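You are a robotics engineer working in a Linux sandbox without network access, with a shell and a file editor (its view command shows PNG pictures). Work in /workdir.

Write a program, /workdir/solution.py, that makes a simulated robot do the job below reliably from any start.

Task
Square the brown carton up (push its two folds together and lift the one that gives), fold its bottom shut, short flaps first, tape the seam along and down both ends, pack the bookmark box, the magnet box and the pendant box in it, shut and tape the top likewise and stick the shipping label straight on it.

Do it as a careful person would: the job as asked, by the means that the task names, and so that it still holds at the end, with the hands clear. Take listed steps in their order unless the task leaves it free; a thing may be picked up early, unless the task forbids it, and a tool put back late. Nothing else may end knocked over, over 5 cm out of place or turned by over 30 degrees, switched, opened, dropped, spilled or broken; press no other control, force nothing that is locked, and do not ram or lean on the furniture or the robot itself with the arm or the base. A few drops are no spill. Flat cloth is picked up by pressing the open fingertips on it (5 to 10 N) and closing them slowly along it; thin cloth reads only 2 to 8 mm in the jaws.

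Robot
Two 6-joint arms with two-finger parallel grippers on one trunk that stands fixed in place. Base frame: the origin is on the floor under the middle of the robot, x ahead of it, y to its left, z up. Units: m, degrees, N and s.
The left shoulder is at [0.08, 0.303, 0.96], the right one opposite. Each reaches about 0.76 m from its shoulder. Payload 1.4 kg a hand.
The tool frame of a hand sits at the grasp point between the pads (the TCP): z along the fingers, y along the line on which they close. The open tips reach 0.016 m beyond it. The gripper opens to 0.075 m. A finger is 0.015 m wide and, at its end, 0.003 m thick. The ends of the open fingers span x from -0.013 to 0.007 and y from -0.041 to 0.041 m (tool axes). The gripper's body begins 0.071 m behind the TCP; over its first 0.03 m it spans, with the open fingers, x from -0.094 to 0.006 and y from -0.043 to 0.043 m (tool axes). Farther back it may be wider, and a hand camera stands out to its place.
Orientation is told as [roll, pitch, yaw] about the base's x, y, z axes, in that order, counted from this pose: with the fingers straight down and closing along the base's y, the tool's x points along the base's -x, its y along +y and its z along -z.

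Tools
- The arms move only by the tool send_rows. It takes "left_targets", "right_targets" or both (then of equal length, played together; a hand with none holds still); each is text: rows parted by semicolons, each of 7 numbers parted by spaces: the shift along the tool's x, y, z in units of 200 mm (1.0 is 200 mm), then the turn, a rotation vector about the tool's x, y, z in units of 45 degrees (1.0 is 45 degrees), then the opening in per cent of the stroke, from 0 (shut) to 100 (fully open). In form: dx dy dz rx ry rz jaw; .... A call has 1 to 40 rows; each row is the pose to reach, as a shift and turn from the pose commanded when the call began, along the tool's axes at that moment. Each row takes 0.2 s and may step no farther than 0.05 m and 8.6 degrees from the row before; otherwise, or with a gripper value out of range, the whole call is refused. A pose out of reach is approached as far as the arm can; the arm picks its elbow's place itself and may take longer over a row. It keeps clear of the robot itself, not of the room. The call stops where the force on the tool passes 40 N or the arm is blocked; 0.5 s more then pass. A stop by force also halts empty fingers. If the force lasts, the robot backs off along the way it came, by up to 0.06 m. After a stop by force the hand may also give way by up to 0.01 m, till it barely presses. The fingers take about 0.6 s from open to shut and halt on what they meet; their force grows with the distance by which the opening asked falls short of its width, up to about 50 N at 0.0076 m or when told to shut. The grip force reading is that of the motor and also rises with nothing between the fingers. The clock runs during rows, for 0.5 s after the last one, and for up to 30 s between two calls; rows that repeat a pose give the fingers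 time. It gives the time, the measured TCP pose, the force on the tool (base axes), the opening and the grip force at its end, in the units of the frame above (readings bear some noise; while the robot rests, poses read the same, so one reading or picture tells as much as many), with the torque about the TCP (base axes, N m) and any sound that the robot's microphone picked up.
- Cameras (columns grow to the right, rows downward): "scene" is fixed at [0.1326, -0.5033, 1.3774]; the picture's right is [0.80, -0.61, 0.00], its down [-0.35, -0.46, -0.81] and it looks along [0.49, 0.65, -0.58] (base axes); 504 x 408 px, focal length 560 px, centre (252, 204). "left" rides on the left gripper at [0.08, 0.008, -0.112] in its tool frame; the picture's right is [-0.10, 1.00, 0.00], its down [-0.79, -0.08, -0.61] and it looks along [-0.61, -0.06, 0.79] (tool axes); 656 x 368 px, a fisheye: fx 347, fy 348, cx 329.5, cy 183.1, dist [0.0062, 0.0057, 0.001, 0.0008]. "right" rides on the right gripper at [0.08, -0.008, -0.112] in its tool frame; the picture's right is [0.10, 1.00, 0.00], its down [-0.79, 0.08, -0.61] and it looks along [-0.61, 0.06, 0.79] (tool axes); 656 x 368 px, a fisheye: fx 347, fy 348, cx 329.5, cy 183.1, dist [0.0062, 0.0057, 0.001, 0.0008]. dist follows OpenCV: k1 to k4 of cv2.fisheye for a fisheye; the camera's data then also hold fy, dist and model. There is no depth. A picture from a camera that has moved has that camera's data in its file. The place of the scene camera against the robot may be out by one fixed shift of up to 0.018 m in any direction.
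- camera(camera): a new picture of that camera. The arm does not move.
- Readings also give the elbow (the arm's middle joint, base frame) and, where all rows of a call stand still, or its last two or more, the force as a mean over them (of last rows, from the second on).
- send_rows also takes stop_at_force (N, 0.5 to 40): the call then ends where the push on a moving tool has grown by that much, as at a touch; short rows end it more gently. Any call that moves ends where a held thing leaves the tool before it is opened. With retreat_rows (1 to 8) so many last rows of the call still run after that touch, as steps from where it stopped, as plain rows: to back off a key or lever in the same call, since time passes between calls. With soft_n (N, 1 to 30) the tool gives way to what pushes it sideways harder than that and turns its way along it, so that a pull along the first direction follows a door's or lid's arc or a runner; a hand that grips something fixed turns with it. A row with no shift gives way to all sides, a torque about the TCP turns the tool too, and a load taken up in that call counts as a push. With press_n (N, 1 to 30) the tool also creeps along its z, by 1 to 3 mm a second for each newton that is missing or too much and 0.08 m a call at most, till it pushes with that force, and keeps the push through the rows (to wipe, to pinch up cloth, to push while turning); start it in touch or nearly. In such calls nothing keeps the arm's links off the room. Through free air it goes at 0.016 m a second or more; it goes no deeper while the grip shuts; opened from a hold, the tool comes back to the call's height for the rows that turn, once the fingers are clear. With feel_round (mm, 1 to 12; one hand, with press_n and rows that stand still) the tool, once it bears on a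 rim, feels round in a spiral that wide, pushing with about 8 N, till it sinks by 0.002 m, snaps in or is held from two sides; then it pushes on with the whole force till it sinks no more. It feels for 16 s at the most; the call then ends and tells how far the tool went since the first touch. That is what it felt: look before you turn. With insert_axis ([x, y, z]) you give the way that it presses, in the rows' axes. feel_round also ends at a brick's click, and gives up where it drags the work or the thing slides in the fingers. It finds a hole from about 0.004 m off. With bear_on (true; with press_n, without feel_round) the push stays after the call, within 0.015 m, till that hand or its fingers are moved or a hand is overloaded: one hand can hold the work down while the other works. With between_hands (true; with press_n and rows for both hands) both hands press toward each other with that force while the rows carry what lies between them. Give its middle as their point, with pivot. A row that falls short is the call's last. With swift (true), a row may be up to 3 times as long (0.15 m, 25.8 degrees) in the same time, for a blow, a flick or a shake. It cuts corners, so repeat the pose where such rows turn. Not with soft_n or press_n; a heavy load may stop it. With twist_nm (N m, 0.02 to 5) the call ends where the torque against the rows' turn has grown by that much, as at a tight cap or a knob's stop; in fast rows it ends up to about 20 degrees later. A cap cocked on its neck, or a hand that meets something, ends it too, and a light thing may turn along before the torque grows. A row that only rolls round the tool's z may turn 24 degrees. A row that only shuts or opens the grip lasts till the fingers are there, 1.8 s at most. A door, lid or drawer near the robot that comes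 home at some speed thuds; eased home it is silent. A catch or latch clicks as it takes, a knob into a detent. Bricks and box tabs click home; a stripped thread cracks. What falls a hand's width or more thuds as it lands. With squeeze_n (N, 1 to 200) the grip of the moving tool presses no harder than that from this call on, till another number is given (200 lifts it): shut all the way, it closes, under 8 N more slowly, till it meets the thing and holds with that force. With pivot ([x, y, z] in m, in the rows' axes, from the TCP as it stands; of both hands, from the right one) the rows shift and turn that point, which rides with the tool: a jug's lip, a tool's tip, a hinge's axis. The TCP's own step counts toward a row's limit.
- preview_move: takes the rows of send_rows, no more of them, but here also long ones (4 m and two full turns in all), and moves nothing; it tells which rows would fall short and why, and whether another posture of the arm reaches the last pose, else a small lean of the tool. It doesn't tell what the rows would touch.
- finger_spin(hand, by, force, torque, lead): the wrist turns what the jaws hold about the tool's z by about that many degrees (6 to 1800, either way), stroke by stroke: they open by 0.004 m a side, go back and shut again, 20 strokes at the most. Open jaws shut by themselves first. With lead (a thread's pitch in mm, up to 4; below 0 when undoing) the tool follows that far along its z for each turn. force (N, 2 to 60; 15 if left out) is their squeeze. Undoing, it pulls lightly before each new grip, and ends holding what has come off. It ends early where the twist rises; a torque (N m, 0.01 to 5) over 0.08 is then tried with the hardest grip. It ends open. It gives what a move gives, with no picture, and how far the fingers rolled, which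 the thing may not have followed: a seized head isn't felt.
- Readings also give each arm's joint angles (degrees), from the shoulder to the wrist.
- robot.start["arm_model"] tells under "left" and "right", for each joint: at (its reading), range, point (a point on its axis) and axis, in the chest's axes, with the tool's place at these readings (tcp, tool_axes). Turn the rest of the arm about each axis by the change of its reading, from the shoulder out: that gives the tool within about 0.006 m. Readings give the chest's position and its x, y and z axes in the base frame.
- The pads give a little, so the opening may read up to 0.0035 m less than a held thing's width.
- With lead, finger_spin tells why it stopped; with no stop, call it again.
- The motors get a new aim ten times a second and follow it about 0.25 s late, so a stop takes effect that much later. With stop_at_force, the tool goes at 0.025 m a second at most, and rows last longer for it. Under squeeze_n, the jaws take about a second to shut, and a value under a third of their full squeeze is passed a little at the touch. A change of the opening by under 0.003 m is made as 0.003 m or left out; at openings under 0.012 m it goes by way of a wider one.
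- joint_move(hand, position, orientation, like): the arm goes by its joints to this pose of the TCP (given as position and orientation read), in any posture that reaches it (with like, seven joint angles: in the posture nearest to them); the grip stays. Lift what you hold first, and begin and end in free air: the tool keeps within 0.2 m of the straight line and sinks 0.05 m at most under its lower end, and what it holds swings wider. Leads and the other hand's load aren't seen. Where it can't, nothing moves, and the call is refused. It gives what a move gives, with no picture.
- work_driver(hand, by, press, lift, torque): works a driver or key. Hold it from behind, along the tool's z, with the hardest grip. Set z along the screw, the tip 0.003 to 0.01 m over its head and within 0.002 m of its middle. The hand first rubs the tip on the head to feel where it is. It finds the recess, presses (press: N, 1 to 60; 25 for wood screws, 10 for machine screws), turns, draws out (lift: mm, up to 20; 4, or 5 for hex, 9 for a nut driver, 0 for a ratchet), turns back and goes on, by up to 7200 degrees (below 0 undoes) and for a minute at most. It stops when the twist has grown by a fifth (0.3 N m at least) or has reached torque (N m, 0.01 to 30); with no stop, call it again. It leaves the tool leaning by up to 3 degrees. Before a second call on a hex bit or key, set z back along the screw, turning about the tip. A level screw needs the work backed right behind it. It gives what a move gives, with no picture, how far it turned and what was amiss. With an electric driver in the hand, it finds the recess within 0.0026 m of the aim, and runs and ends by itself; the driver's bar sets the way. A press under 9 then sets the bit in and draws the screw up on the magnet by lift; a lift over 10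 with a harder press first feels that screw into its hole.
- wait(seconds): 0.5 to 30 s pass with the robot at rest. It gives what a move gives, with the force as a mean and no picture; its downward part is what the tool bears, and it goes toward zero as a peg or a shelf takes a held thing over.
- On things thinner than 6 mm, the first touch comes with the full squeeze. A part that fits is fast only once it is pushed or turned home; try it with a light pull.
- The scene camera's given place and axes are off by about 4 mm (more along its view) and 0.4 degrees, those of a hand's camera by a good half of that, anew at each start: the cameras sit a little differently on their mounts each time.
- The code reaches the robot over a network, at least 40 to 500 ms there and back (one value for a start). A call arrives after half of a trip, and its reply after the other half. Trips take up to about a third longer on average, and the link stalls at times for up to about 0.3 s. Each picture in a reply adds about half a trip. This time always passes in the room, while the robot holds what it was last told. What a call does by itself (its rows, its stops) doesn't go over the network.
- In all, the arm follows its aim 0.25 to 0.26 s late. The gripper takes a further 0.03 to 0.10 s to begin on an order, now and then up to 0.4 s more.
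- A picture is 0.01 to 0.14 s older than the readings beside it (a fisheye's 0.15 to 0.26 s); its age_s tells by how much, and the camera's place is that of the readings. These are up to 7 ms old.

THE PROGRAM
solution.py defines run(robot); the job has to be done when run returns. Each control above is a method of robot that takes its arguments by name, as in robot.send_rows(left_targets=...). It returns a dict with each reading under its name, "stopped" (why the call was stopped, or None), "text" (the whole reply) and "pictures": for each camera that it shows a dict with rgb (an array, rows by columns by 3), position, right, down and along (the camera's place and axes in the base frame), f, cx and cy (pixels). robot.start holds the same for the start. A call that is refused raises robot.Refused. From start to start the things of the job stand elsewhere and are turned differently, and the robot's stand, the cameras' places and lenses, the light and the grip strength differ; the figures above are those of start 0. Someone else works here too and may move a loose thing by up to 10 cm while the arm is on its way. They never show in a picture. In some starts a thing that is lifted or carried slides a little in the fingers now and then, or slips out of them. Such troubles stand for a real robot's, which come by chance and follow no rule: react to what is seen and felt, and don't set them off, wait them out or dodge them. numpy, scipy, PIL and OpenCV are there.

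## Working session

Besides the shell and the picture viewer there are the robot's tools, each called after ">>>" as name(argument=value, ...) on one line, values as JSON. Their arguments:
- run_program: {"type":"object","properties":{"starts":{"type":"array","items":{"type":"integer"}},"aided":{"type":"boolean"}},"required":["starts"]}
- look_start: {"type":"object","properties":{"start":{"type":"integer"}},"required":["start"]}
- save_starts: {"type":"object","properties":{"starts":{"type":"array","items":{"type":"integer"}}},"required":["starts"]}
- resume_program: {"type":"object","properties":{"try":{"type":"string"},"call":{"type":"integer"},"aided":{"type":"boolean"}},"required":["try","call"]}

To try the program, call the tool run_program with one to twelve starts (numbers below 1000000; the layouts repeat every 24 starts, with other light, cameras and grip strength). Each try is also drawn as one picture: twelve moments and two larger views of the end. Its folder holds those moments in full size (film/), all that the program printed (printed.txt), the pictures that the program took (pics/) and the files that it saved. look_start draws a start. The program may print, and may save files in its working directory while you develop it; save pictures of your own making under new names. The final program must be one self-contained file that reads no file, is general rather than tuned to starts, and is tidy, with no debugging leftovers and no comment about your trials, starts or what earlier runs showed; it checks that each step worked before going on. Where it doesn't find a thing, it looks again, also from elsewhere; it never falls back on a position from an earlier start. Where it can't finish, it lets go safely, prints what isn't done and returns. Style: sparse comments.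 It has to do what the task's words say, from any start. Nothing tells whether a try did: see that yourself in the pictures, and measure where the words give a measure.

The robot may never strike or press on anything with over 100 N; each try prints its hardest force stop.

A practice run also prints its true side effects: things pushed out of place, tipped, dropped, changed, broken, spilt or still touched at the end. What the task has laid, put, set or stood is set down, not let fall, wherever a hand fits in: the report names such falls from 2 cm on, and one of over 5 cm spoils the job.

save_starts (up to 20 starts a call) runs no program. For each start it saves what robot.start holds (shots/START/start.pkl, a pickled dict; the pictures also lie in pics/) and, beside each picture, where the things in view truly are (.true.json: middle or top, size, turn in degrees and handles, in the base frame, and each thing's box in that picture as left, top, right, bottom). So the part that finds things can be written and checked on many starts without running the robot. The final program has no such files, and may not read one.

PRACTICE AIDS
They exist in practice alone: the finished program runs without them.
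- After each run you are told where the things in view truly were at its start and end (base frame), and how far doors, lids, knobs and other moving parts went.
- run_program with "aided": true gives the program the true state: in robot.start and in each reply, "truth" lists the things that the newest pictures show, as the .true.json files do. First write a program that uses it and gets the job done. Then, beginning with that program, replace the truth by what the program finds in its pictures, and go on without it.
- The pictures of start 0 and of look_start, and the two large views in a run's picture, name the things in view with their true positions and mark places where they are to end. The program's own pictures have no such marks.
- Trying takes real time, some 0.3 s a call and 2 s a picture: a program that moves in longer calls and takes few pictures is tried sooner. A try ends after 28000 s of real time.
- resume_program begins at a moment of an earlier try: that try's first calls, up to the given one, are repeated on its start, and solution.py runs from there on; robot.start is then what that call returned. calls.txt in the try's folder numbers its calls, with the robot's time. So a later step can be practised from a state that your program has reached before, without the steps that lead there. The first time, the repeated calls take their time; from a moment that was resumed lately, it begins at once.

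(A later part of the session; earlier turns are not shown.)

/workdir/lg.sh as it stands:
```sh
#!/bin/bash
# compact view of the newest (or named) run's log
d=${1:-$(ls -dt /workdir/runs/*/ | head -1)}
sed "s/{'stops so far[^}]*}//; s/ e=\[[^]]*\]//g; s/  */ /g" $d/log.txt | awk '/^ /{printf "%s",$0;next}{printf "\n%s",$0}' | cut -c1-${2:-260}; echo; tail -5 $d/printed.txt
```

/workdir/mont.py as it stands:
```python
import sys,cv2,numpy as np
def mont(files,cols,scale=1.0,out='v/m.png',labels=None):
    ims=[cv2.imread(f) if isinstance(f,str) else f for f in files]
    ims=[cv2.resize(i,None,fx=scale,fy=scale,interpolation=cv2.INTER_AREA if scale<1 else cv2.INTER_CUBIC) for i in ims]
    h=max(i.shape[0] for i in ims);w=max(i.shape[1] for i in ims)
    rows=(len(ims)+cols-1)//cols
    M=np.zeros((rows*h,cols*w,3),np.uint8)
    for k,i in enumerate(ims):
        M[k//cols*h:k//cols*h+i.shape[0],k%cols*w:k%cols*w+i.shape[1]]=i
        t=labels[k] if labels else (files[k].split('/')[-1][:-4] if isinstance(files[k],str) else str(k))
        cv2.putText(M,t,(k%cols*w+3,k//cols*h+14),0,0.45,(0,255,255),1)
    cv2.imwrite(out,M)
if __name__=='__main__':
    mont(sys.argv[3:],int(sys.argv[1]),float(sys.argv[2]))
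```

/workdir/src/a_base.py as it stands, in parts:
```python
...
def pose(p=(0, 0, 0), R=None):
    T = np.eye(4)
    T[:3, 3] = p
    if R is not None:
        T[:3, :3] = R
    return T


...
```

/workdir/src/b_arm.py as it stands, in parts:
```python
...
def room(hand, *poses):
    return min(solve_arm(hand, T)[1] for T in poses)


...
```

>>> run_program(starts=[1], aided=true)

```text
start 1: the program ran to its end; ended at 31 s after 26 calls; force stops 0; side effects: none; picture: runs/010_start1/film.png
truly, at the start (base frame, m): brown carton middle [0.359, -0.075, 0.742], turned -83.0 degrees; bookmark box middle [0.398, 0.344, 0.751], turned 74.0 degrees; brown carton inside top [0.315, -0.081, 0.818], turned -83.0 degrees; magnet box middle [0.403, 0.149, 0.755], turned -177.0 degrees; pendant box middle [0.579, -0.071, 0.757], turned 59.0 degrees; shipping label middle [0.54, 0.128, 0.815], turned -110.0 degrees; brown carton left bottom flap middle [0.27, -0.051, 0.748], turned to 0.0 degrees (shut 90.0, open 0.0); brown carton left wall middle [0.354, -0.04, 0.748], turned to 2.0 degrees (shut 90.0, open 0.0); brown carton front bottom flap middle [0.271, -0.087, 0.742], turned to 0.0 degrees (shut 90.0, open 0.0); brown carton back wall middle [0.378, -0.224, 0.751], turned to 178.0 degrees (shut 90.0, open 0.0); brown carton back bottom flap middle [0.29, -0.235, 0.751], turned to 0.0 degrees (shut 90.0, open 0.0); brown carton left top flap middle [0.439, -0.03, 0.748], turned to 0.0 degrees (shut 90.0, open 0.0); brown carton front top flap middle [0.447, -0.064, 0.742], turned to 0.0 degrees (shut 90.0, open 0.0); brown carton right bottom flap middle [0.298, -0.27, 0.744], turned to -0.0 degrees (shut 90.0, open 0.0); brown carton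 right wall middle [0.383, -0.259, 0.744], turned to 2.0 degrees (shut 90.0, open 0.0); brown carton back top flap middle [0.466, -0.212, 0.751], turned to 0.0 degrees (shut 90.0, open 0.0)
truly, at the end (base frame, m): brown carton middle [0.36, -0.078, 0.742], turned -83.0 degrees; bookmark box middle [0.398, 0.344, 0.751], turned 74.0 degrees; brown carton inside top [0.316, -0.084, 0.818], turned -83.0 degrees; magnet box middle [0.403, 0.149, 0.755], turned -177.0 degrees; pendant box middle [0.579, -0.071, 0.757], turned 59.0 degrees; shipping label middle [0.54, 0.128, 0.815], turned -110.0 degrees; brown carton left wall middle [0.354, -0.027, 0.79], turned to 36.9 degrees (shut 90.0, open 0.0); brown carton left bottom flap middle [0.269, -0.038, 0.79], turned to -0.0 degrees (shut 90.0, open 0.0); brown carton left top flap middle [0.438, -0.017, 0.79], turned to -0.0 degrees (shut 90.0, open 0.0); brown carton front bottom flap middle [0.272, -0.089, 0.742], turned to 0.0 degrees (shut 90.0, open 0.0); brown carton right wall middle [0.381, -0.248, 0.787], turned to 36.9 degrees (shut 90.0, open 0.0); brown carton back wall middle [0.375, -0.197, 0.836], turned to 143.1 degrees (shut 90.0, open 0.0); brown carton right bottom flap middle [0.297, -0.258, 0.787], turned to -0.0 degrees (shut 90.0, open 0.0); brown carton right top flap middle [0.465, -0.237, 0.787], turned to -0.0 degrees (shut 90.0, open 0.0); brown carton back bottom flap middle [0.287, -0.208, 0.836], turned to -0.0 degrees (shut 90.0, open 0.0); brown carton back top flap middle [0.463, -0.186, 0.836], turned to -0.0 degrees (shut 90.0, open 0.0)
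truly, parts that move: brown carton left bottom flap turns from 90 (shut) to 0 (open) degrees: 0 at the start, 0 to 0 on the way, -0 at the end; brown carton left wall turns from 90 (shut) to 0 (open) degrees: 2 at the start, 2 to 93.3 on the way, 36.9 at the end; brown carton front bottom flap turns from 90 (shut) to 0 (open) degrees: 0 at the start, 0 to 0 on the way, 0 at the end; brown carton back wall turns from 90 (shut) to 0 (open) degrees: 178 at the start, 86.7 to 178 on the way, 143.1 at the end; brown carton back bottom flap turns from 90 (shut) to 0 (open) degrees: 0 at the start, 0 to 0 on the way, -0 at the end; brown carton left top flap turns from 90 (shut) to 0 (open) degrees: 0 at the start, 0 to 0 on the way, -0 at the end; brown carton front top flap turns from 90 (shut) to 0 (open) degrees: 0 at the start, 0 to 0 on the way, 0 at the end; brown carton right bottom flap turns from 90 (shut) to 0 (open) degrees: -0 at the start, -0 to -0 on the way, -0 at the end
```

```bash
cd /workdir && ./lg.sh; d=$(ls -dt runs/*/ | head -1); python3 mont.py 2 1 $d/[lr]90.png $(ls $d/pics/*scene.png | tail -2)
```

```text
[#4 6s] (2, 12) | l p=[0.341 0.042 0.756] 7.4d F=[ 0.5 13.8 6.4] o=0.0 | r p=[ 0.386 -0.335 0.758] 8.5d F=[ 2.8 -11.4 2.8] o=0.0  l lW=2 rW=2 ([0.359, -0.076, 0.742], -83.0, 0)
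[#6 8s] (10, 14) | l p=[0.341 0.041 0.756] 8.9d F=[-2.2 13.9 1.8] o=0.0 | r p=[ 0.387 -0.334 0.777] 10.2d F=[ 2.2 -12.4 -0.5] o=0.0  l lW=2 rW=2 ([0.36, -0.076, 0.747], -82.0, 3)
[#8 10s] (10, 25) | l p=[0.342 0.039 0.757] 15.6d F=[-4.3 23.3 1.4] o=0.0 | r p=[ 0.387 -0.331 0.78 ] 18.0d F=[ 5.1 -24.1 2.9] o=0.0  l lW=10 rW=10 ([0.36, -0.077, 0.742], -82.0, 0)
[#10 11s] (10, 32) | l p=[0.343 0.038 0.758] 19.9d F=[-7.5 29.4 4.2] o=0.0 | r p=[ 0.386 -0.329 0.779] 23.0d F=[ 5.4 -30.1 2.7] o=0.0  l lW=10 rW=10 ([0.36, -0.077, 0.742], -82.0, 0)
[#12 14s] (30, 10) | l p=[0.34 0.042 0.754] 6.5d F=[-1.8 9.7 1.7] o=0.0 | r p=[ 0.386 -0.318 0.827] 7.9d F=[ 0.5 -8.5 1.9] o=0.0  l lW=29 rW=29 ([0.36, -0.077, 0.742], -83.0, 0)
[#14 16s] (60, 4) | l p=[0.34 0.043 0.754] 2.7d F=[1.4 5.7 3.4] o=0.0 | r p=[ 0.38 -0.268 0.883] 4.6d F=[ 1.7 -5.5 1.8] o=0.0  l lW=59 rW=59 ([0.36, -0.078, 0.742], -83.0, 0)
[#16 19s] (90, 3) | l p=[0.34 0.044 0.753] 2.1d F=[-2.7 3.4 1.9] o=0.0 | r p=[ 0.368 -0.188 0.902] 2.0d F=[-1.4 -2.7 0.4] o=0.0  l lW=93 rW=93  s lW=93 rW=93 ([0.36, -0.079, 0.743], -83.0, 1)
[#21 22s] | l p=[0.34 0.044 0.753] 0.3d F=[0.9 2.7 4.8] o=0.0 | r p=[ 0.378 -0.264 0.885] 0.8d F=[ 0.9 -1.3 -0.2] o=0.0  l lW=62 rW=62 ([0.36, -0.078, 0.742], -83.0, 0)
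[#23 25s] | l p=[0.34 0.044 0.753] 0.3d F=[1.6 2.3 3.2] o=0.0 | r p=[ 0.388 -0.345 0.907] 0.4d F=[-2.3 -0.9 -0.3] o=0.0  l lW=37 rW=37 ([0.36, -0.078, 0.742], -83.0, 0) s lW=37 rW=37 ([0.36, -0.078, 0.742], -83.0, 0)
```

View /workdir/v/m.png

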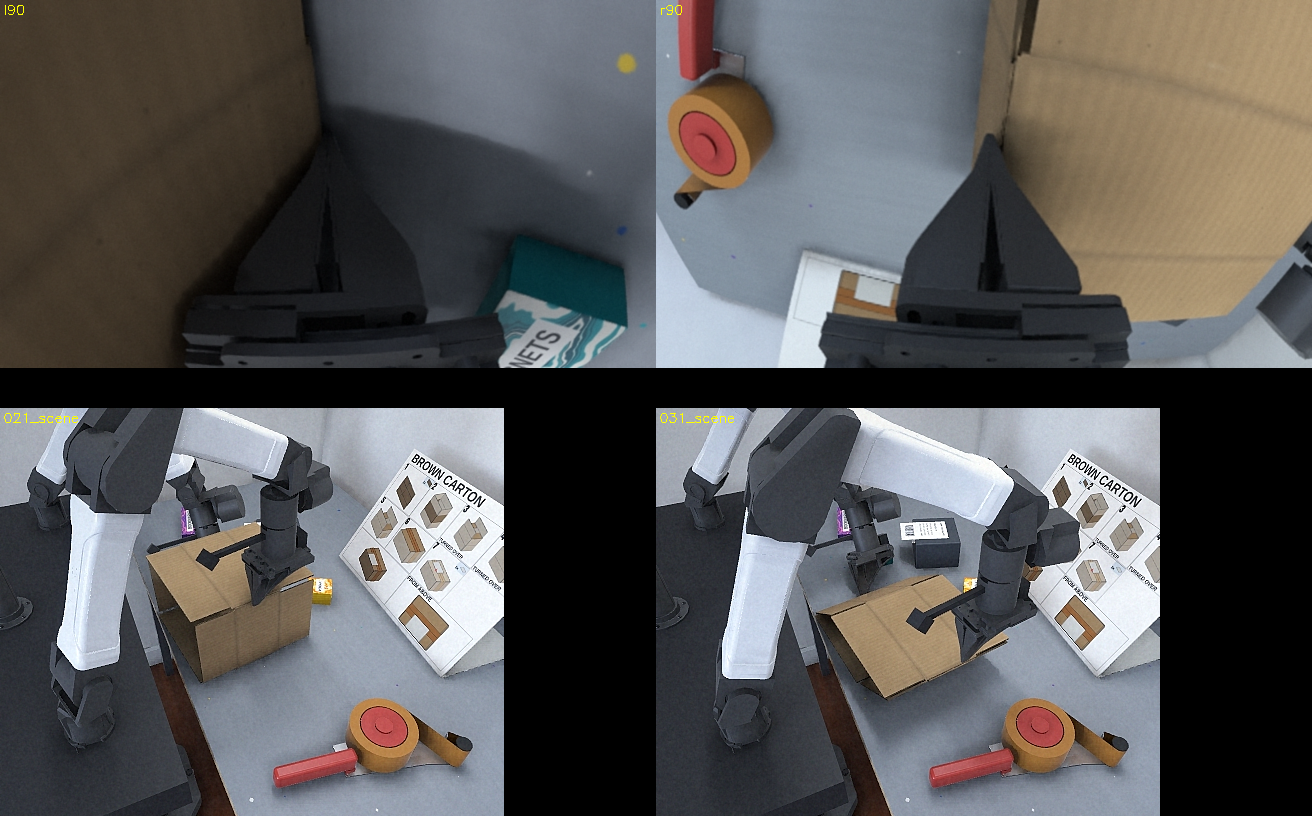

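```bash
cd /workdir
cat > t4.py <<'EOF'
from dev import *
ROLLER=vec(0.1415,-0.0505,0.0)
def grasp(al,x=-0.05): return pose((x,-0.018,-0.003),aim(-EZ*cos(al)+EX*sin(al),-EX))
def gunpose(p,psi,phi):
    t=vec(cos(psi),sin(psi),0); gx=-EZ*cos(phi)-t*sin(phi); gy=-t*cos(phi)+EZ*sin(phi)
    R=np.c_[gx,gy,np.cross(gx,gy)]
    return pose(p-R@ROLLER,R)
for endphi in (10,55):
 print('end lean',endphi)
 for al in (0,25,45,70):
  for psi in range(0,360,15):
    best=[]
    for x in np.arange(0.32,0.52,0.03):
      for y in np.arange(-0.25,0.11,0.05):
        t=vec(cos(psi),sin(psi),0); c=vec(x,y,0); m=99
        for top in (0.85,0.92):
          for s,dz,phi in ((-0.125,-0.045,5),(-0.125,0.012,5),(0,0.012,10),(0.125,0.012,endphi),(0.15 if endphi<20 else 0.125,-0.045,endphi)):
            m=min(m,room('right',gunpose(c+t*s+EZ*(top+dz),psi,phi)@grasp(al)))
            if m<0:break
        if m>3: best.append((round(m),round(x,2),round(y,2)))
    if best: b=np.array(best); print(al,psi,len(b),'best',b[b[:,0].argmax()],'x',b[:,1].min(),b[:,1].max(),'y',b[:,2].min(),b[:,2].max())
EOF
python3 t4.py
```

```text
end lean 10
25 150 1 best [ 9.    0.32 -0.25] x 0.32 0.32 y -0.25 -0.25
25 165 3 best [11.    0.35 -0.2 ] x 0.35 0.41 y -0.2 -0.2
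25 180 1 best [ 4.    0.38 -0.1 ] x 0.38 0.38 y -0.1 -0.1
end lean 55
```

```bash
cd /workdir && ls -la . src runs && cat solution.py && cat dev.py
```

```text
.:
total 63184
drwxr-xr-x  9 agent agent     4096 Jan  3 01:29 .
drwxr-xr-x 22 root  root      4096 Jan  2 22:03 ..
drwxr-xr-x  2 agent agent     4096 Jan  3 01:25 __pycache__
-rw-r--r--  1 agent agent 64621449 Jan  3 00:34 calib_fit.pkl
-rw-r--r--  1 agent agent     5037 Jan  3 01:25 dev.py
-rwxr-xr-x  1 agent agent      281 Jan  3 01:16 lg.sh
-rw-r--r--  1 agent agent      804 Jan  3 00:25 mont.py
drwxr-xr-x  2 agent agent     4096 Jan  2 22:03 pics
drwxr-xr-x 11 agent agent     4096 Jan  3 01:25 runs
drwxr-xr-x 42 agent agent     4096 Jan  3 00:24 shots
-rw-r--r--  1 agent agent     1285 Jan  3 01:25 solution.py
drwxr-xr-x  2 agent agent     4096 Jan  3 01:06 src
drwxr-xr-x  3 agent agent     4096 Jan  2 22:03 start0
-rw-r--r--  1 agent agent      632 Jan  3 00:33 t1.py
-rw-r--r--  1 agent agent     2828 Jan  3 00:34 t2.py
-rw-r--r--  1 agent agent     1607 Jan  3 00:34 t3.py
-rw-r--r--  1 agent agent     1045 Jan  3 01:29 t4.py
drwxr-xr-x  2 agent agent     4096 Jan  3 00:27 v

runs:
total 44
drwxr-xr-x 11 agent agent 4096 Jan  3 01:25 .
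drwxr-xr-x  9 agent agent 4096 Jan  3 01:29 ..
drwxr-xr-x  4 agent agent 4096 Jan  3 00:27 003_start1
drwxr-xr-x  4 agent agent 4096 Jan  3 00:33 004_start1
drwxr-xr-x  4 agent agent 4096 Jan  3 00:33 004_start11
drwxr-xr-x  4 agent agent 4096 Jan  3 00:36 005_start1
drwxr-xr-x  4 agent agent 4096 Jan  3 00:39 006_start1
drwxr-xr-x  4 agent agent 4096 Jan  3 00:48 007_start1
drwxr-xr-x  4 agent agent 4096 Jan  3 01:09 008_start1
drwxr-xr-x  4 agent agent 4096 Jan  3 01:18 009_start1
drwxr-xr-x  4 agent agent 4096 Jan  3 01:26 010_start1

src:
total 28
drwxr-xr-x 2 agent agent 4096 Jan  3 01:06 .
drwxr-xr-x 9 agent agent 4096 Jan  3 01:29 ..
-rw-r--r-- 1 agent agent 2208 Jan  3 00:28 a_base.py
-rw-r--r-- 1 agent agent 2829 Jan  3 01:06 b_arm.py
-rw-r--r-- 1 agent agent 1960 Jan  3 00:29 c_cam.py
-rw-r--r-- 1 agent agent 5141 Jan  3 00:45 d_rig.py
import sys; sys.path.insert(0,'/workdir')
from dev import *
def run(robot):
    rig=devrig(robot,1)
    C=cframe(KNOWN); u,v=C[:3,0],C[:3,1]
    RL=lambda t:aim(-EZ*cos(t)+u*sin(t),-v); RR=lambda t:aim(-EZ*cos(t)-u*sin(t),-v)
    L=lambda a,z,t=30:tip(apply(C,(a,0,z)),RL(t))
    Rr=lambda a,z,t=0:tip(apply(C,(a,0,z)),RR(t))
    rig.jump('right',Rr(0.274,0.07)); rig.jump('left',L(-0.122,0.07))
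    rig.move(left=L(-0.12,0.0),right=Rr(0.274,0.002),jaw=0)
    def go(th,F,tl=30,tr=0):
        a,z=0.15*cos(th),0.15*(sin(th)-sin(2))
        w=unit(u*(0.22+a)+EZ*z)
        return pushing('left',L(-0.111,-0.001,tl),u*F*np.dot(w,u)),pushing('right',Rr(0.113+a,0.002+z,tr),-w*F)
    for seq in ([(2,2),(2,12)],[(10,14)],[(10,25)],[(10,32)],[(14,24),(20,16),(30,10)],[(40,7),(50,5),(60,4)],[(70,3),(80,3),(90,3)]):
        P=[go(*s) for s in seq]
        rig.move(left=[p[0] for p in P],right=[p[1] for p in P],speed=0.05,hold=2)
        st(rig,str(seq[-1])); snap(rig,'left')
    snap(rig); keep(rig.look('right'),'r90'); keep(rig.look('left'),'l90')
    P=[go(t,0) for t in (85,80,70,60)]
    rig.move(left=[p[0] for p in P],right=[p[1] for p in P],speed=0.05); st(rig); snap(rig,'left')
    rig.move(right=Rr(0.27,0.15),speed=0.05); st(rig); snap(rig,'left')
    rig.wait(5); snap(rig)
# development loader: everything in src/ in one namespace, plus helpers
import glob, pickle, json, os, sys, time
for _f in sorted(glob.glob('/workdir/src/*.py')):
    exec(compile(open(_f).read(), _f, 'exec'))
np.set_printoptions(precision=4, suppress=True, linewidth=170)
KNOWN = {}
def truth(reply):
    t = reply.get('truth') or []
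    if isinstance(t, dict): t = t['things']
    d = {x['name'].replace('brown carton ', ''): x for x in t}
    KNOWN.update(d)
    return d
def angles(d):
    return ' '.join(f"{''.join(w[0] if w!='back' else 'k' for w in k.split()[:-1])}{'W' if k.endswith('wall') else ''}={v['now']:.0f}" for k, v in sorted(d.items()) if 'now' in v)
def st(rig, tag='', hands=HANDS):
    s = f"[#{rig.robot.n} {rig.last['t']:.0f}s] {tag}"
    for h in hands:
        e = (rig.at[h][:3, 3] - rig.cmd[h][:3, 3]) * 1000
        s += f" | {h[0]} p={rig.at[h][:3,3].round(3)} e={e.round(0)} {gap(rig.at[h],rig.cmd[h])[1]:.1f}d F={rig.force(h)} o={rig.opening(h)*1000:.1f}"
    if rig.last['stopped']: s += ' STOP ' + str(rig.last['stopped'])
    extra = {k: v for k, v in rig.last.items() if not k.startswith(('left_', 'right_', 'chest')) and k not in ('t', 'stopped', 'text', 'pictures', 'truth', 'arm_model') and 'joints allow' not in k}
    print(s, extra or '')
def snap(rig, cam='scene', tag=''):
    v = rig.look(cam); d = truth(rig.seen)
    c = d.get('brown carton')
    print('   ', tag, cam[0], angles({k:x for k,x in d.items() if 'wall' in k and k[0]!='b' or abs(x.get('now',0))>1.5 and 'flap' in k}), (c['centre'], c['yaw'], c['tilt']) if c else '')
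    return v, d
def start_truth(n):
    T = {}
    for s in (n % 24, n % 24 + 24):
        for c in ('scene', 'left', 'right'):
            f = f'/workdir/shots/{s}/pics/000_{c}.true.json'
            if os.path.exists(f):
                for t in json.load(open(f))['things']: T[t['name'].replace('brown carton ', '')] = t
    return T
CAL={1:{'left':[0.63,0.87,-0.91,0.97,3.4,-3.09],'right':[-0.17,1.03,-1.18,0.68,-0.16,-2.63]},
     11:{'left':[-0.47,1.22,-1.01,1.63,0.27,-3.08],'right':[0.25,0.8,-1.01,1.92,2.28,1.18]}}
class Counted:
    # counts calls and stores the rig's state before each, so that a try can be resumed
    def __init__(self,robot,n0=0):
        self._r=robot; self.n=n0; self.start=robot.start; self.Refused=robot.Refused; self.rig=None; self.f=open('states.pkl','wb')
    def save(self):
        if self.rig is not None:
            pickle.dump((self.n,{k:v for k,v in self.rig.__dict__.items() if k not in('robot','seen')},dict(KNOWN)),self.f); self.f.flush()
    def __getattr__(self,name):
        def call(**kw):
            self.save(); self.n+=1
            return getattr(self._r,name)(**kw)
        return call
def devrig(robot,n=None,resume=None):
    import atexit
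    r=Counted(robot,resume[1] if resume else 0)
    if resume:
        f=open(f'/workdir/runs/{resume[0]}/states.pkl','rb')
        while True:
            k,state,known=pickle.load(f)
            if k==resume[1]: break
        rig=Rig.__new__(Rig); rig.__dict__.update(state); rig.robot=r; KNOWN.update(known)
    else:
        rig=Rig(r); truth(robot.start)
        if n is not None:
            for h in HANDS: rig.set_offsets(h,CAL[n][h])
    r.rig=rig; atexit.register(r.save)
    sys.stdout=open('log.txt','w',buffering=1)
    return rig
def camaim(h,cam,target,down,tiltup=12):
    # tool pose whose camera is at cam and sees target a bit above the picture's middle
    z=unit(np.subtract(target,cam)); R=aim(z,-np.asarray(down,float))@rot(EY,37.7-tiltup)
    return pose(np.asarray(cam)-R@vec(0.08,0,-0.112),R)
def keep(v,name):
    pickle.dump(v.__dict__,open(name+'.pkl','wb')); cv2.imwrite(name+'.png',v.rgb[...,::-1])
def load(f):
    v=View.__new__(View); v.__dict__=pickle.load(open(f,'rb')); return v
def ortho(v,T,xr,yr,res=0.0005,grid=0.02):
    # picture of the plane z=0 of frame T; x to the right, y up
    xs=np.arange(xr[0],xr[1],res);ys=np.arange(yr[1],yr[0],-res)
    P=np.stack([*np.meshgrid(xs,ys),np.zeros((len(ys),len(xs)))],-1)
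    uv=v.project(apply(T,P)).astype(np.float32)
    im=cv2.remap(v.rgb[...,::-1],uv[...,0],uv[...,1],cv2.INTER_CUBIC).copy()
    if grid:
        for x in np.arange(np.ceil(xr[0]/grid)*grid,xr[1],grid):
            i=int(round((x-xr[0])/res)); im[::6,min(i,im.shape[1]-1)]=(0,255,0); cv2.putText(im,'%d'%round(x*1000),(i+2,im.shape[0]-4),0,0.35,(0,255,255))
        for y in np.arange(np.ceil(yr[0]/grid)*grid,yr[1],grid):
            j=int(round((yr[1]-y)/res)); im[min(j,im.shape[0]-1),::6]=(0,255,0); cv2.putText(im,'%d'%round(y*1000),(2,j-2),0,0.35,(0,255,255))
    return im
def tip(p,R,d=0.016,x=-0.003):
    return pose(np.asarray(p,float)-R@vec(x,0,d),R)
def stiff(rig,h):
    q=solve_arm(h,rig.read[h])[0]; qc=solve_arm(h,rig.corrected(h,rig.cmd[h],-1))[0]
    tau=-jacobian(h,q).T@np.r_[rig.force(h),rig.last[h+'_torque']]
    return np.radians(qc-q),tau
def cframe(d):
    c=d['brown carton'] if 'brown carton' in d else KNOWN['brown carton']
    return flat_pose(*c['centre'][:2],c['yaw'])
```

```bash
cd /workdir && cat src/a_base.py src/b_arm.py src/c_cam.py src/d_rig.py
```

```text
import math

import cv2
import numpy as np
from scipy.optimize import least_squares
from scipy.spatial.transform import Rotation

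TABLE = 0.74
EX, EY, EZ = np.eye(3)
DOWN = np.diag([-1.0, 1.0, -1.0])
STROKE = 0.075
HANDS = ("left", "right")


class Failed(Exception):
    pass


# ---------------------------------------------------------------- geometry

def vec(*a):
    return np.array(a, float)


def unit(v):
    v = np.asarray(v, float)
    return v / np.linalg.norm(v)


def norm(v):
    return float(np.linalg.norm(v))


def wrap(deg, period=360.0):
    return (deg + period / 2) % period - period / 2


def sin(deg):
    return math.sin(math.radians(deg))


def cos(deg):
    return math.cos(math.radians(deg))


def heading(v):
    return math.degrees(math.atan2(v[1], v[0]))


def expm(w):
    return cv2.Rodrigues(np.asarray(w, float))[0]


def logm(R):
    return Rotation.from_matrix(R).as_rotvec()


def rot(axis, deg):
    return expm(unit(axis) * math.radians(deg))


def pose(p=(0, 0, 0), R=None):
    T = np.eye(4)
    T[:3, 3] = p
    if R is not None:
        T[:3, :3] = R
    return T


def flat_pose(x, y, yaw, z=TABLE):
    return pose((x, y, z), rot(EZ, yaw))


def inv(T):
    return pose(-T[:3, :3].T @ T[:3, 3], T[:3, :3].T)


def apply(T, p):
    return np.asarray(p, float) @ T[:3, :3].T + T[:3, 3]


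def shifted(T, d):
    return pose(T[:3, 3] + d, T[:3, :3])


def turned(T, point, axis, deg):
    R = rot(axis, deg)
    return pose(point + R @ (T[:3, 3] - point), R @ T[:3, :3])


def blend(A, B, s):
    w = logm(A[:3, :3].T @ B[:3, :3])
    return pose(A[:3, 3] + s * (B[:3, 3] - A[:3, 3]), A[:3, :3] @ expm(s * w))


def gap(A, B):
    c = (np.trace(A[:3, :3].T @ B[:3, :3]) - 1) / 2
    return norm(A[:3, 3] - B[:3, 3]), math.degrees(math.acos(min(1.0, max(-1.0, c))))


def aim(z, x):
    """Tool axes with the fingers along z and the camera's side toward x."""
    z = unit(z)
    x = unit(np.asarray(x, float) - np.dot(x, z) * z)
    return np.column_stack([x, np.cross(z, x), z])


def from_rpy(rpy):
    return Rotation.from_euler("xyz", rpy, degrees=True).as_matrix() @ DOWN


def to_rpy(R):
    return Rotation.from_matrix(R @ DOWN).as_euler("xyz", degrees=True)
# ---------------------------------------------------------------- arm kinematics

MIRROR = {"left": -1.0, "right": 1.0}
LOW = vec(-148, -88, 2, -88, 2, -118)
HIGH = vec(173, 118, 175, 88, 178, 118)
SHOULDER_Z = 0.96
UPPER, FORE, WRIST = 0.264, math.hypot(0.245, 0.06), 0.074
FORE_BEND = math.atan2(0.245, 0.06)
WRIST_TO_TCP = vec(0.044, 0, 0.1663)
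STIFFNESS = vec(300, 300, 300, 13.6, 13.6, 12)


def solve_arm(hand, T):
    """Joint angles for a tool pose and how far (degrees) they stay from the nearest limit."""
    s = MIRROR[hand]
    R = T[:3, :3]
    w = T[:3, 3] - R @ WRIST_TO_TCP - (0.06, -0.3 * s, SHOULDER_Z)
    a1 = math.atan2(w[1], w[0])
    c, n = math.cos(a1), math.sin(a1)
    M = np.array([[c, n, 0], [-n, c, 0], [0, 0, 1]]) @ R @ DOWN
    pitch = math.atan2(M[0, 2], M[2, 2])
    a5 = math.asin(max(-1.0, min(1.0, M[1, 2])))
    a6 = -math.atan2(M[1, 0], M[1, 1])
    r = math.hypot(w[0], w[1]) - 0.02 + WRIST * math.sin(pitch)
    z = w[2] + WRIST * math.cos(pitch)
    d = math.hypot(r, z)
    over = max(0.0, d - (UPPER + FORE - 1e-4))
    d = max(d - over, 0.03)
    inner = math.acos((UPPER ** 2 + d * d - FORE ** 2) / (2 * UPPER * d))
    bend = math.acos((d * d - UPPER ** 2 - FORE ** 2) / (2 * UPPER * FORE))
    a2 = math.atan2(r, z) - inner
    a3 = bend - FORE_BEND
    q = np.degrees([s * a1, a2, a3, pitch - a2 - a3, s * a5, s * a6]) + (0, 0, 90, 90, 90, 0)
    q[3] = wrap(q[3])
    room = min((q - LOW).min(), (HIGH - q).min(), math.degrees(bend) - 15 - over * 500)
    return q, float(room)


def arm_frames(hand, q):
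    """Shoulder, elbow, fourth joint and wrist points, and the tool pose."""
    s = MIRROR[hand]
    R = rot(EZ, s * q[0])
    shoulder = vec(0.06, -0.3 * s, SHOULDER_Z) + R @ (0.02, 0, 0)
    R = R @ rot(EY, q[1])
    elbow = shoulder + R @ (0, 0, UPPER)
    R = R @ rot(EY, q[2] - 90)
    fourth = elbow + R @ (0.245, 0, 0.06)
    R = R @ rot(EY, q[3] - 90)
    wrist = fourth - R @ (0, 0, WRIST)
    R = R @ rot(EX, -s * (q[4] - 90)) @ rot(EZ, -s * q[5]) @ DOWN
    return shoulder, elbow, fourth, wrist, pose(wrist + R @ WRIST_TO_TCP, R)


def room(hand, *poses):
    return min(solve_arm(hand, T)[1] for T in poses)


def jacobian(hand, q):
    """Columns: TCP shift (m) and turn (rad) for one radian of each joint."""
    T = arm_frames(hand, q)[-1]
    J = np.zeros((6, 6))
    for i in range(6):
        U = arm_frames(hand, q + 0.01 * np.eye(6)[i])[-1]
        J[:, i] = np.r_[U[:3, 3] - T[:3, 3], logm(U[:3, :3] @ T[:3, :3].T)] / math.radians(0.01)
    return J


def pushing(hand, T, force):
    """The pose to ask for so that the soft arm stays at T while it pushes with that force."""
    q = solve_arm(hand, T)[0]
    give = np.degrees(jacobian(hand, q)[:3].T @ force / STIFFNESS)
    return arm_frames(hand, q + give)[-1] @ inv(arm_frames(hand, q)[-1]) @ T
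# ---------------------------------------------------------------- cameras

class View:
    """One picture with its lens and its camera's pose (x right, y down, z along)."""

    def __init__(self, data):
        self.rgb = np.ascontiguousarray(data["rgb"], dtype=np.uint8)
        U, _, V = np.linalg.svd(np.column_stack([data["right"], data["down"], data["along"]]))
        self.T = pose(data["position"], U @ V)
        self.f = vec(data["f"], data.get("fy", data["f"]))
        self.c = vec(data["cx"], data["cy"])
        self.fisheye = data.get("model") == "fisheye"
        self.dist = np.asarray(data.get("dist", np.zeros(4)), float)
        self.size = self.rgb.shape[1], self.rgb.shape[0]

    def bend(self, t):
        k, t2 = self.dist, t * t
        return t * (1 + t2 * (k[0] + t2 * (k[1] + t2 * (k[2] + t2 * k[3]))))

    def project(self, P, T=None):
        T = self.T if T is None else T
        Q = (np.asarray(P, float) - T[:3, 3]) @ T[:3, :3]
        if self.fisheye:
            r = np.maximum(np.hypot(Q[..., 0], Q[..., 1]), 1e-9)
            scale = self.bend(np.minimum(np.arctan2(r, Q[..., 2]), 1.6)) / r
        else:
            scale = 1 / np.maximum(Q[..., 2], 1e-3)
        return Q[..., :2] * scale[..., None] * self.f + self.c

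    def rays(self, uv):
        m = (np.asarray(uv, float) - self.c) / self.f
        r = np.maximum(np.hypot(m[..., 0], m[..., 1]), 1e-9)
        t = r if self.fisheye else np.arctan(r)
        if self.fisheye:
            for _ in range(4):
                t = t + r - self.bend(t)
        d = np.concatenate([m * (np.sin(t) / r)[..., None], np.cos(t)[..., None]], -1)
        return d @ self.T[:3, :3].T

    def on_level(self, uv, z):
        d = self.rays(uv)
        k = (z - self.T[2, 3]) / np.minimum(d[..., 2], -1e-3)
        return self.T[:3, 3] + d * k[..., None]

    def inside(self, uv, margin=2):
        return ((uv >= margin) & (uv <= np.subtract(self.size, 1 + margin))).all(-1)
# ---------------------------------------------------------------- motion

class Rig:
    """Both arms, moved by absolute poses."""

    def __init__(self, robot):
        self.robot = robot
        self.cmd, self.at, self.read, self.jaw = {}, {}, {}, {}
        self.offset = {h: np.zeros(6) for h in HANDS}
        self.mount = {c: np.eye(4) for c in HANDS + ("scene",)}
        self.take(robot.start)
        for h in HANDS:
            self.cmd[h] = self.at[h].copy()
            self.jaw[h] = self.opening(h)

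    def corrected(self, hand, T, sign=1.0):
        """The true pose for a read one, or (sign -1) the pose to ask for."""
        q = solve_arm(hand, T)[0]
        return arm_frames(hand, q + sign * self.offset[hand])[-1] @ inv(arm_frames(hand, q)[-1]) @ T

    def set_offsets(self, hand, offset):
        asked = self.corrected(hand, self.cmd[hand], -1)
        self.offset[hand] = np.array(offset, float)
        self.cmd[hand] = self.corrected(hand, asked)
        self.take(self.last)

    def take(self, reply):
        if "left_position" in reply:
            self.last = reply
            for h in HANDS:
                self.read[h] = pose(reply[h + "_position"], from_rpy(reply[h + "_orientation"]))
                self.at[h] = self.corrected(h, self.read[h])
        return reply

    def opening(self, hand):
        return float(self.last[hand + "_opening"])

    def force(self, hand):
        return np.array(self.last[hand + "_force"], float)

    def joints(self, hand):
        return np.delete(np.array(self.last[hand + "_joint angles"], float), 2)

    def look(self, camera):
        self.seen = self.robot.camera(camera=camera)
        view = View(self.seen["pictures"][camera])
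        view.name, view.given = camera, view.T.copy()
        if camera in HANDS:
            view.read, view.tool, view.jaw = self.read[camera], self.at[camera], self.opening(camera)
            view.T = view.tool @ inv(view.read) @ view.T
        view.T = view.T @ self.mount[camera]
        return view

    def wait(self, seconds):
        self.take(self.robot.wait(seconds=seconds))

    def play(self, tracks, **options):
        """Send per-hand lists of (pose, opening), one entry a row."""
        n = max(len(t) for t in tracks.values())
        tracks = {h: list(t) + [t[-1]] * (n - len(t)) for h, t in tracks.items()}
        size = math.ceil(n / math.ceil(n / 40))
        for first in range(0, n, size):
            args = {}
            for h, track in tracks.items():
                rows, back = [], inv(self.corrected(h, self.cmd[h], -1))
                for T, jaw in track[first:first + size]:
                    D = back @ self.corrected(h, T, -1)
                    row = [*D[:3, 3] / 0.2, *np.degrees(logm(D[:3, :3])) / 45, np.clip(jaw / STROKE * 100, 0, 100)]
                    rows.append(" ".join(f"{v:.5f}" for v in row))
                args[h + "_targets"] = "; ".join(rows)
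            reply = self.take(self.robot.send_rows(**args, **options))
            for h, track in tracks.items():
                self.cmd[h], self.jaw[h] = track[first:first + size][-1]
            if reply["stopped"]:
                for h in HANDS:
                    self.cmd[h] = self.at[h].copy()
                return reply["stopped"]
        return None

    def move(self, speed=0.12, turn=35.0, hold=0, jaw=None, options=None, **paths):
        """Lead hands through lists of poses; lists of equal length are kept in step."""
        paths = {h: [self.cmd[h]] + (p if isinstance(p, list) else [p]) for h, p in paths.items()}
        legs = max(len(p) for p in paths.values())
        paths = {h: p + [p[-1]] * (legs - len(p)) for h, p in paths.items()}
        cost = [0.0]
        for i in range(1, legs):
            gaps = np.array([gap(p[i - 1], p[i]) for p in paths.values()])
            cost.append(cost[-1] + max(1e-6, (gaps / (min(speed * 0.2, 0.045), min(turn * 0.2, 8.0))).max()))
        n = max(1, math.ceil(cost[-1]))
        marks = np.interp(np.arange(1, n + 1) * cost[-1] / n, cost, np.arange(legs))
        tracks = {}
        for h, p in paths.items():
            want = jaw.get(h, self.jaw[h]) if isinstance(jaw, dict) else self.jaw[h] if jaw is None else jaw
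            tracks[h] = []
            for m in marks:
                i = min(int(m), legs - 2)
                tracks[h].append((blend(p[i], p[i + 1], m - i), want))
            tracks[h] += [tracks[h][-1]] * hold
        return self.play(tracks, **(options or {}))

    def grip(self, hand, width, squeeze=None):
        options = {} if squeeze is None else {"squeeze_n": squeeze}
        self.play({hand: [(self.cmd[hand], width)] * 3}, **options)
        return self.opening(hand)

    def jump(self, hand, T):
        ask = self.corrected(hand, T, -1)
        q = np.insert(solve_arm(hand, ask)[0], 2, 0.0)
        reply = self.take(self.robot.joint_move(hand=hand, position=ask[:3, 3].tolist(),
                                                orientation=to_rpy(ask[:3, :3]).tolist(), like=q.tolist()))
        self.cmd[hand] = self.at[hand].copy() if reply["stopped"] else T.copy()
        return reply["stopped"]
```

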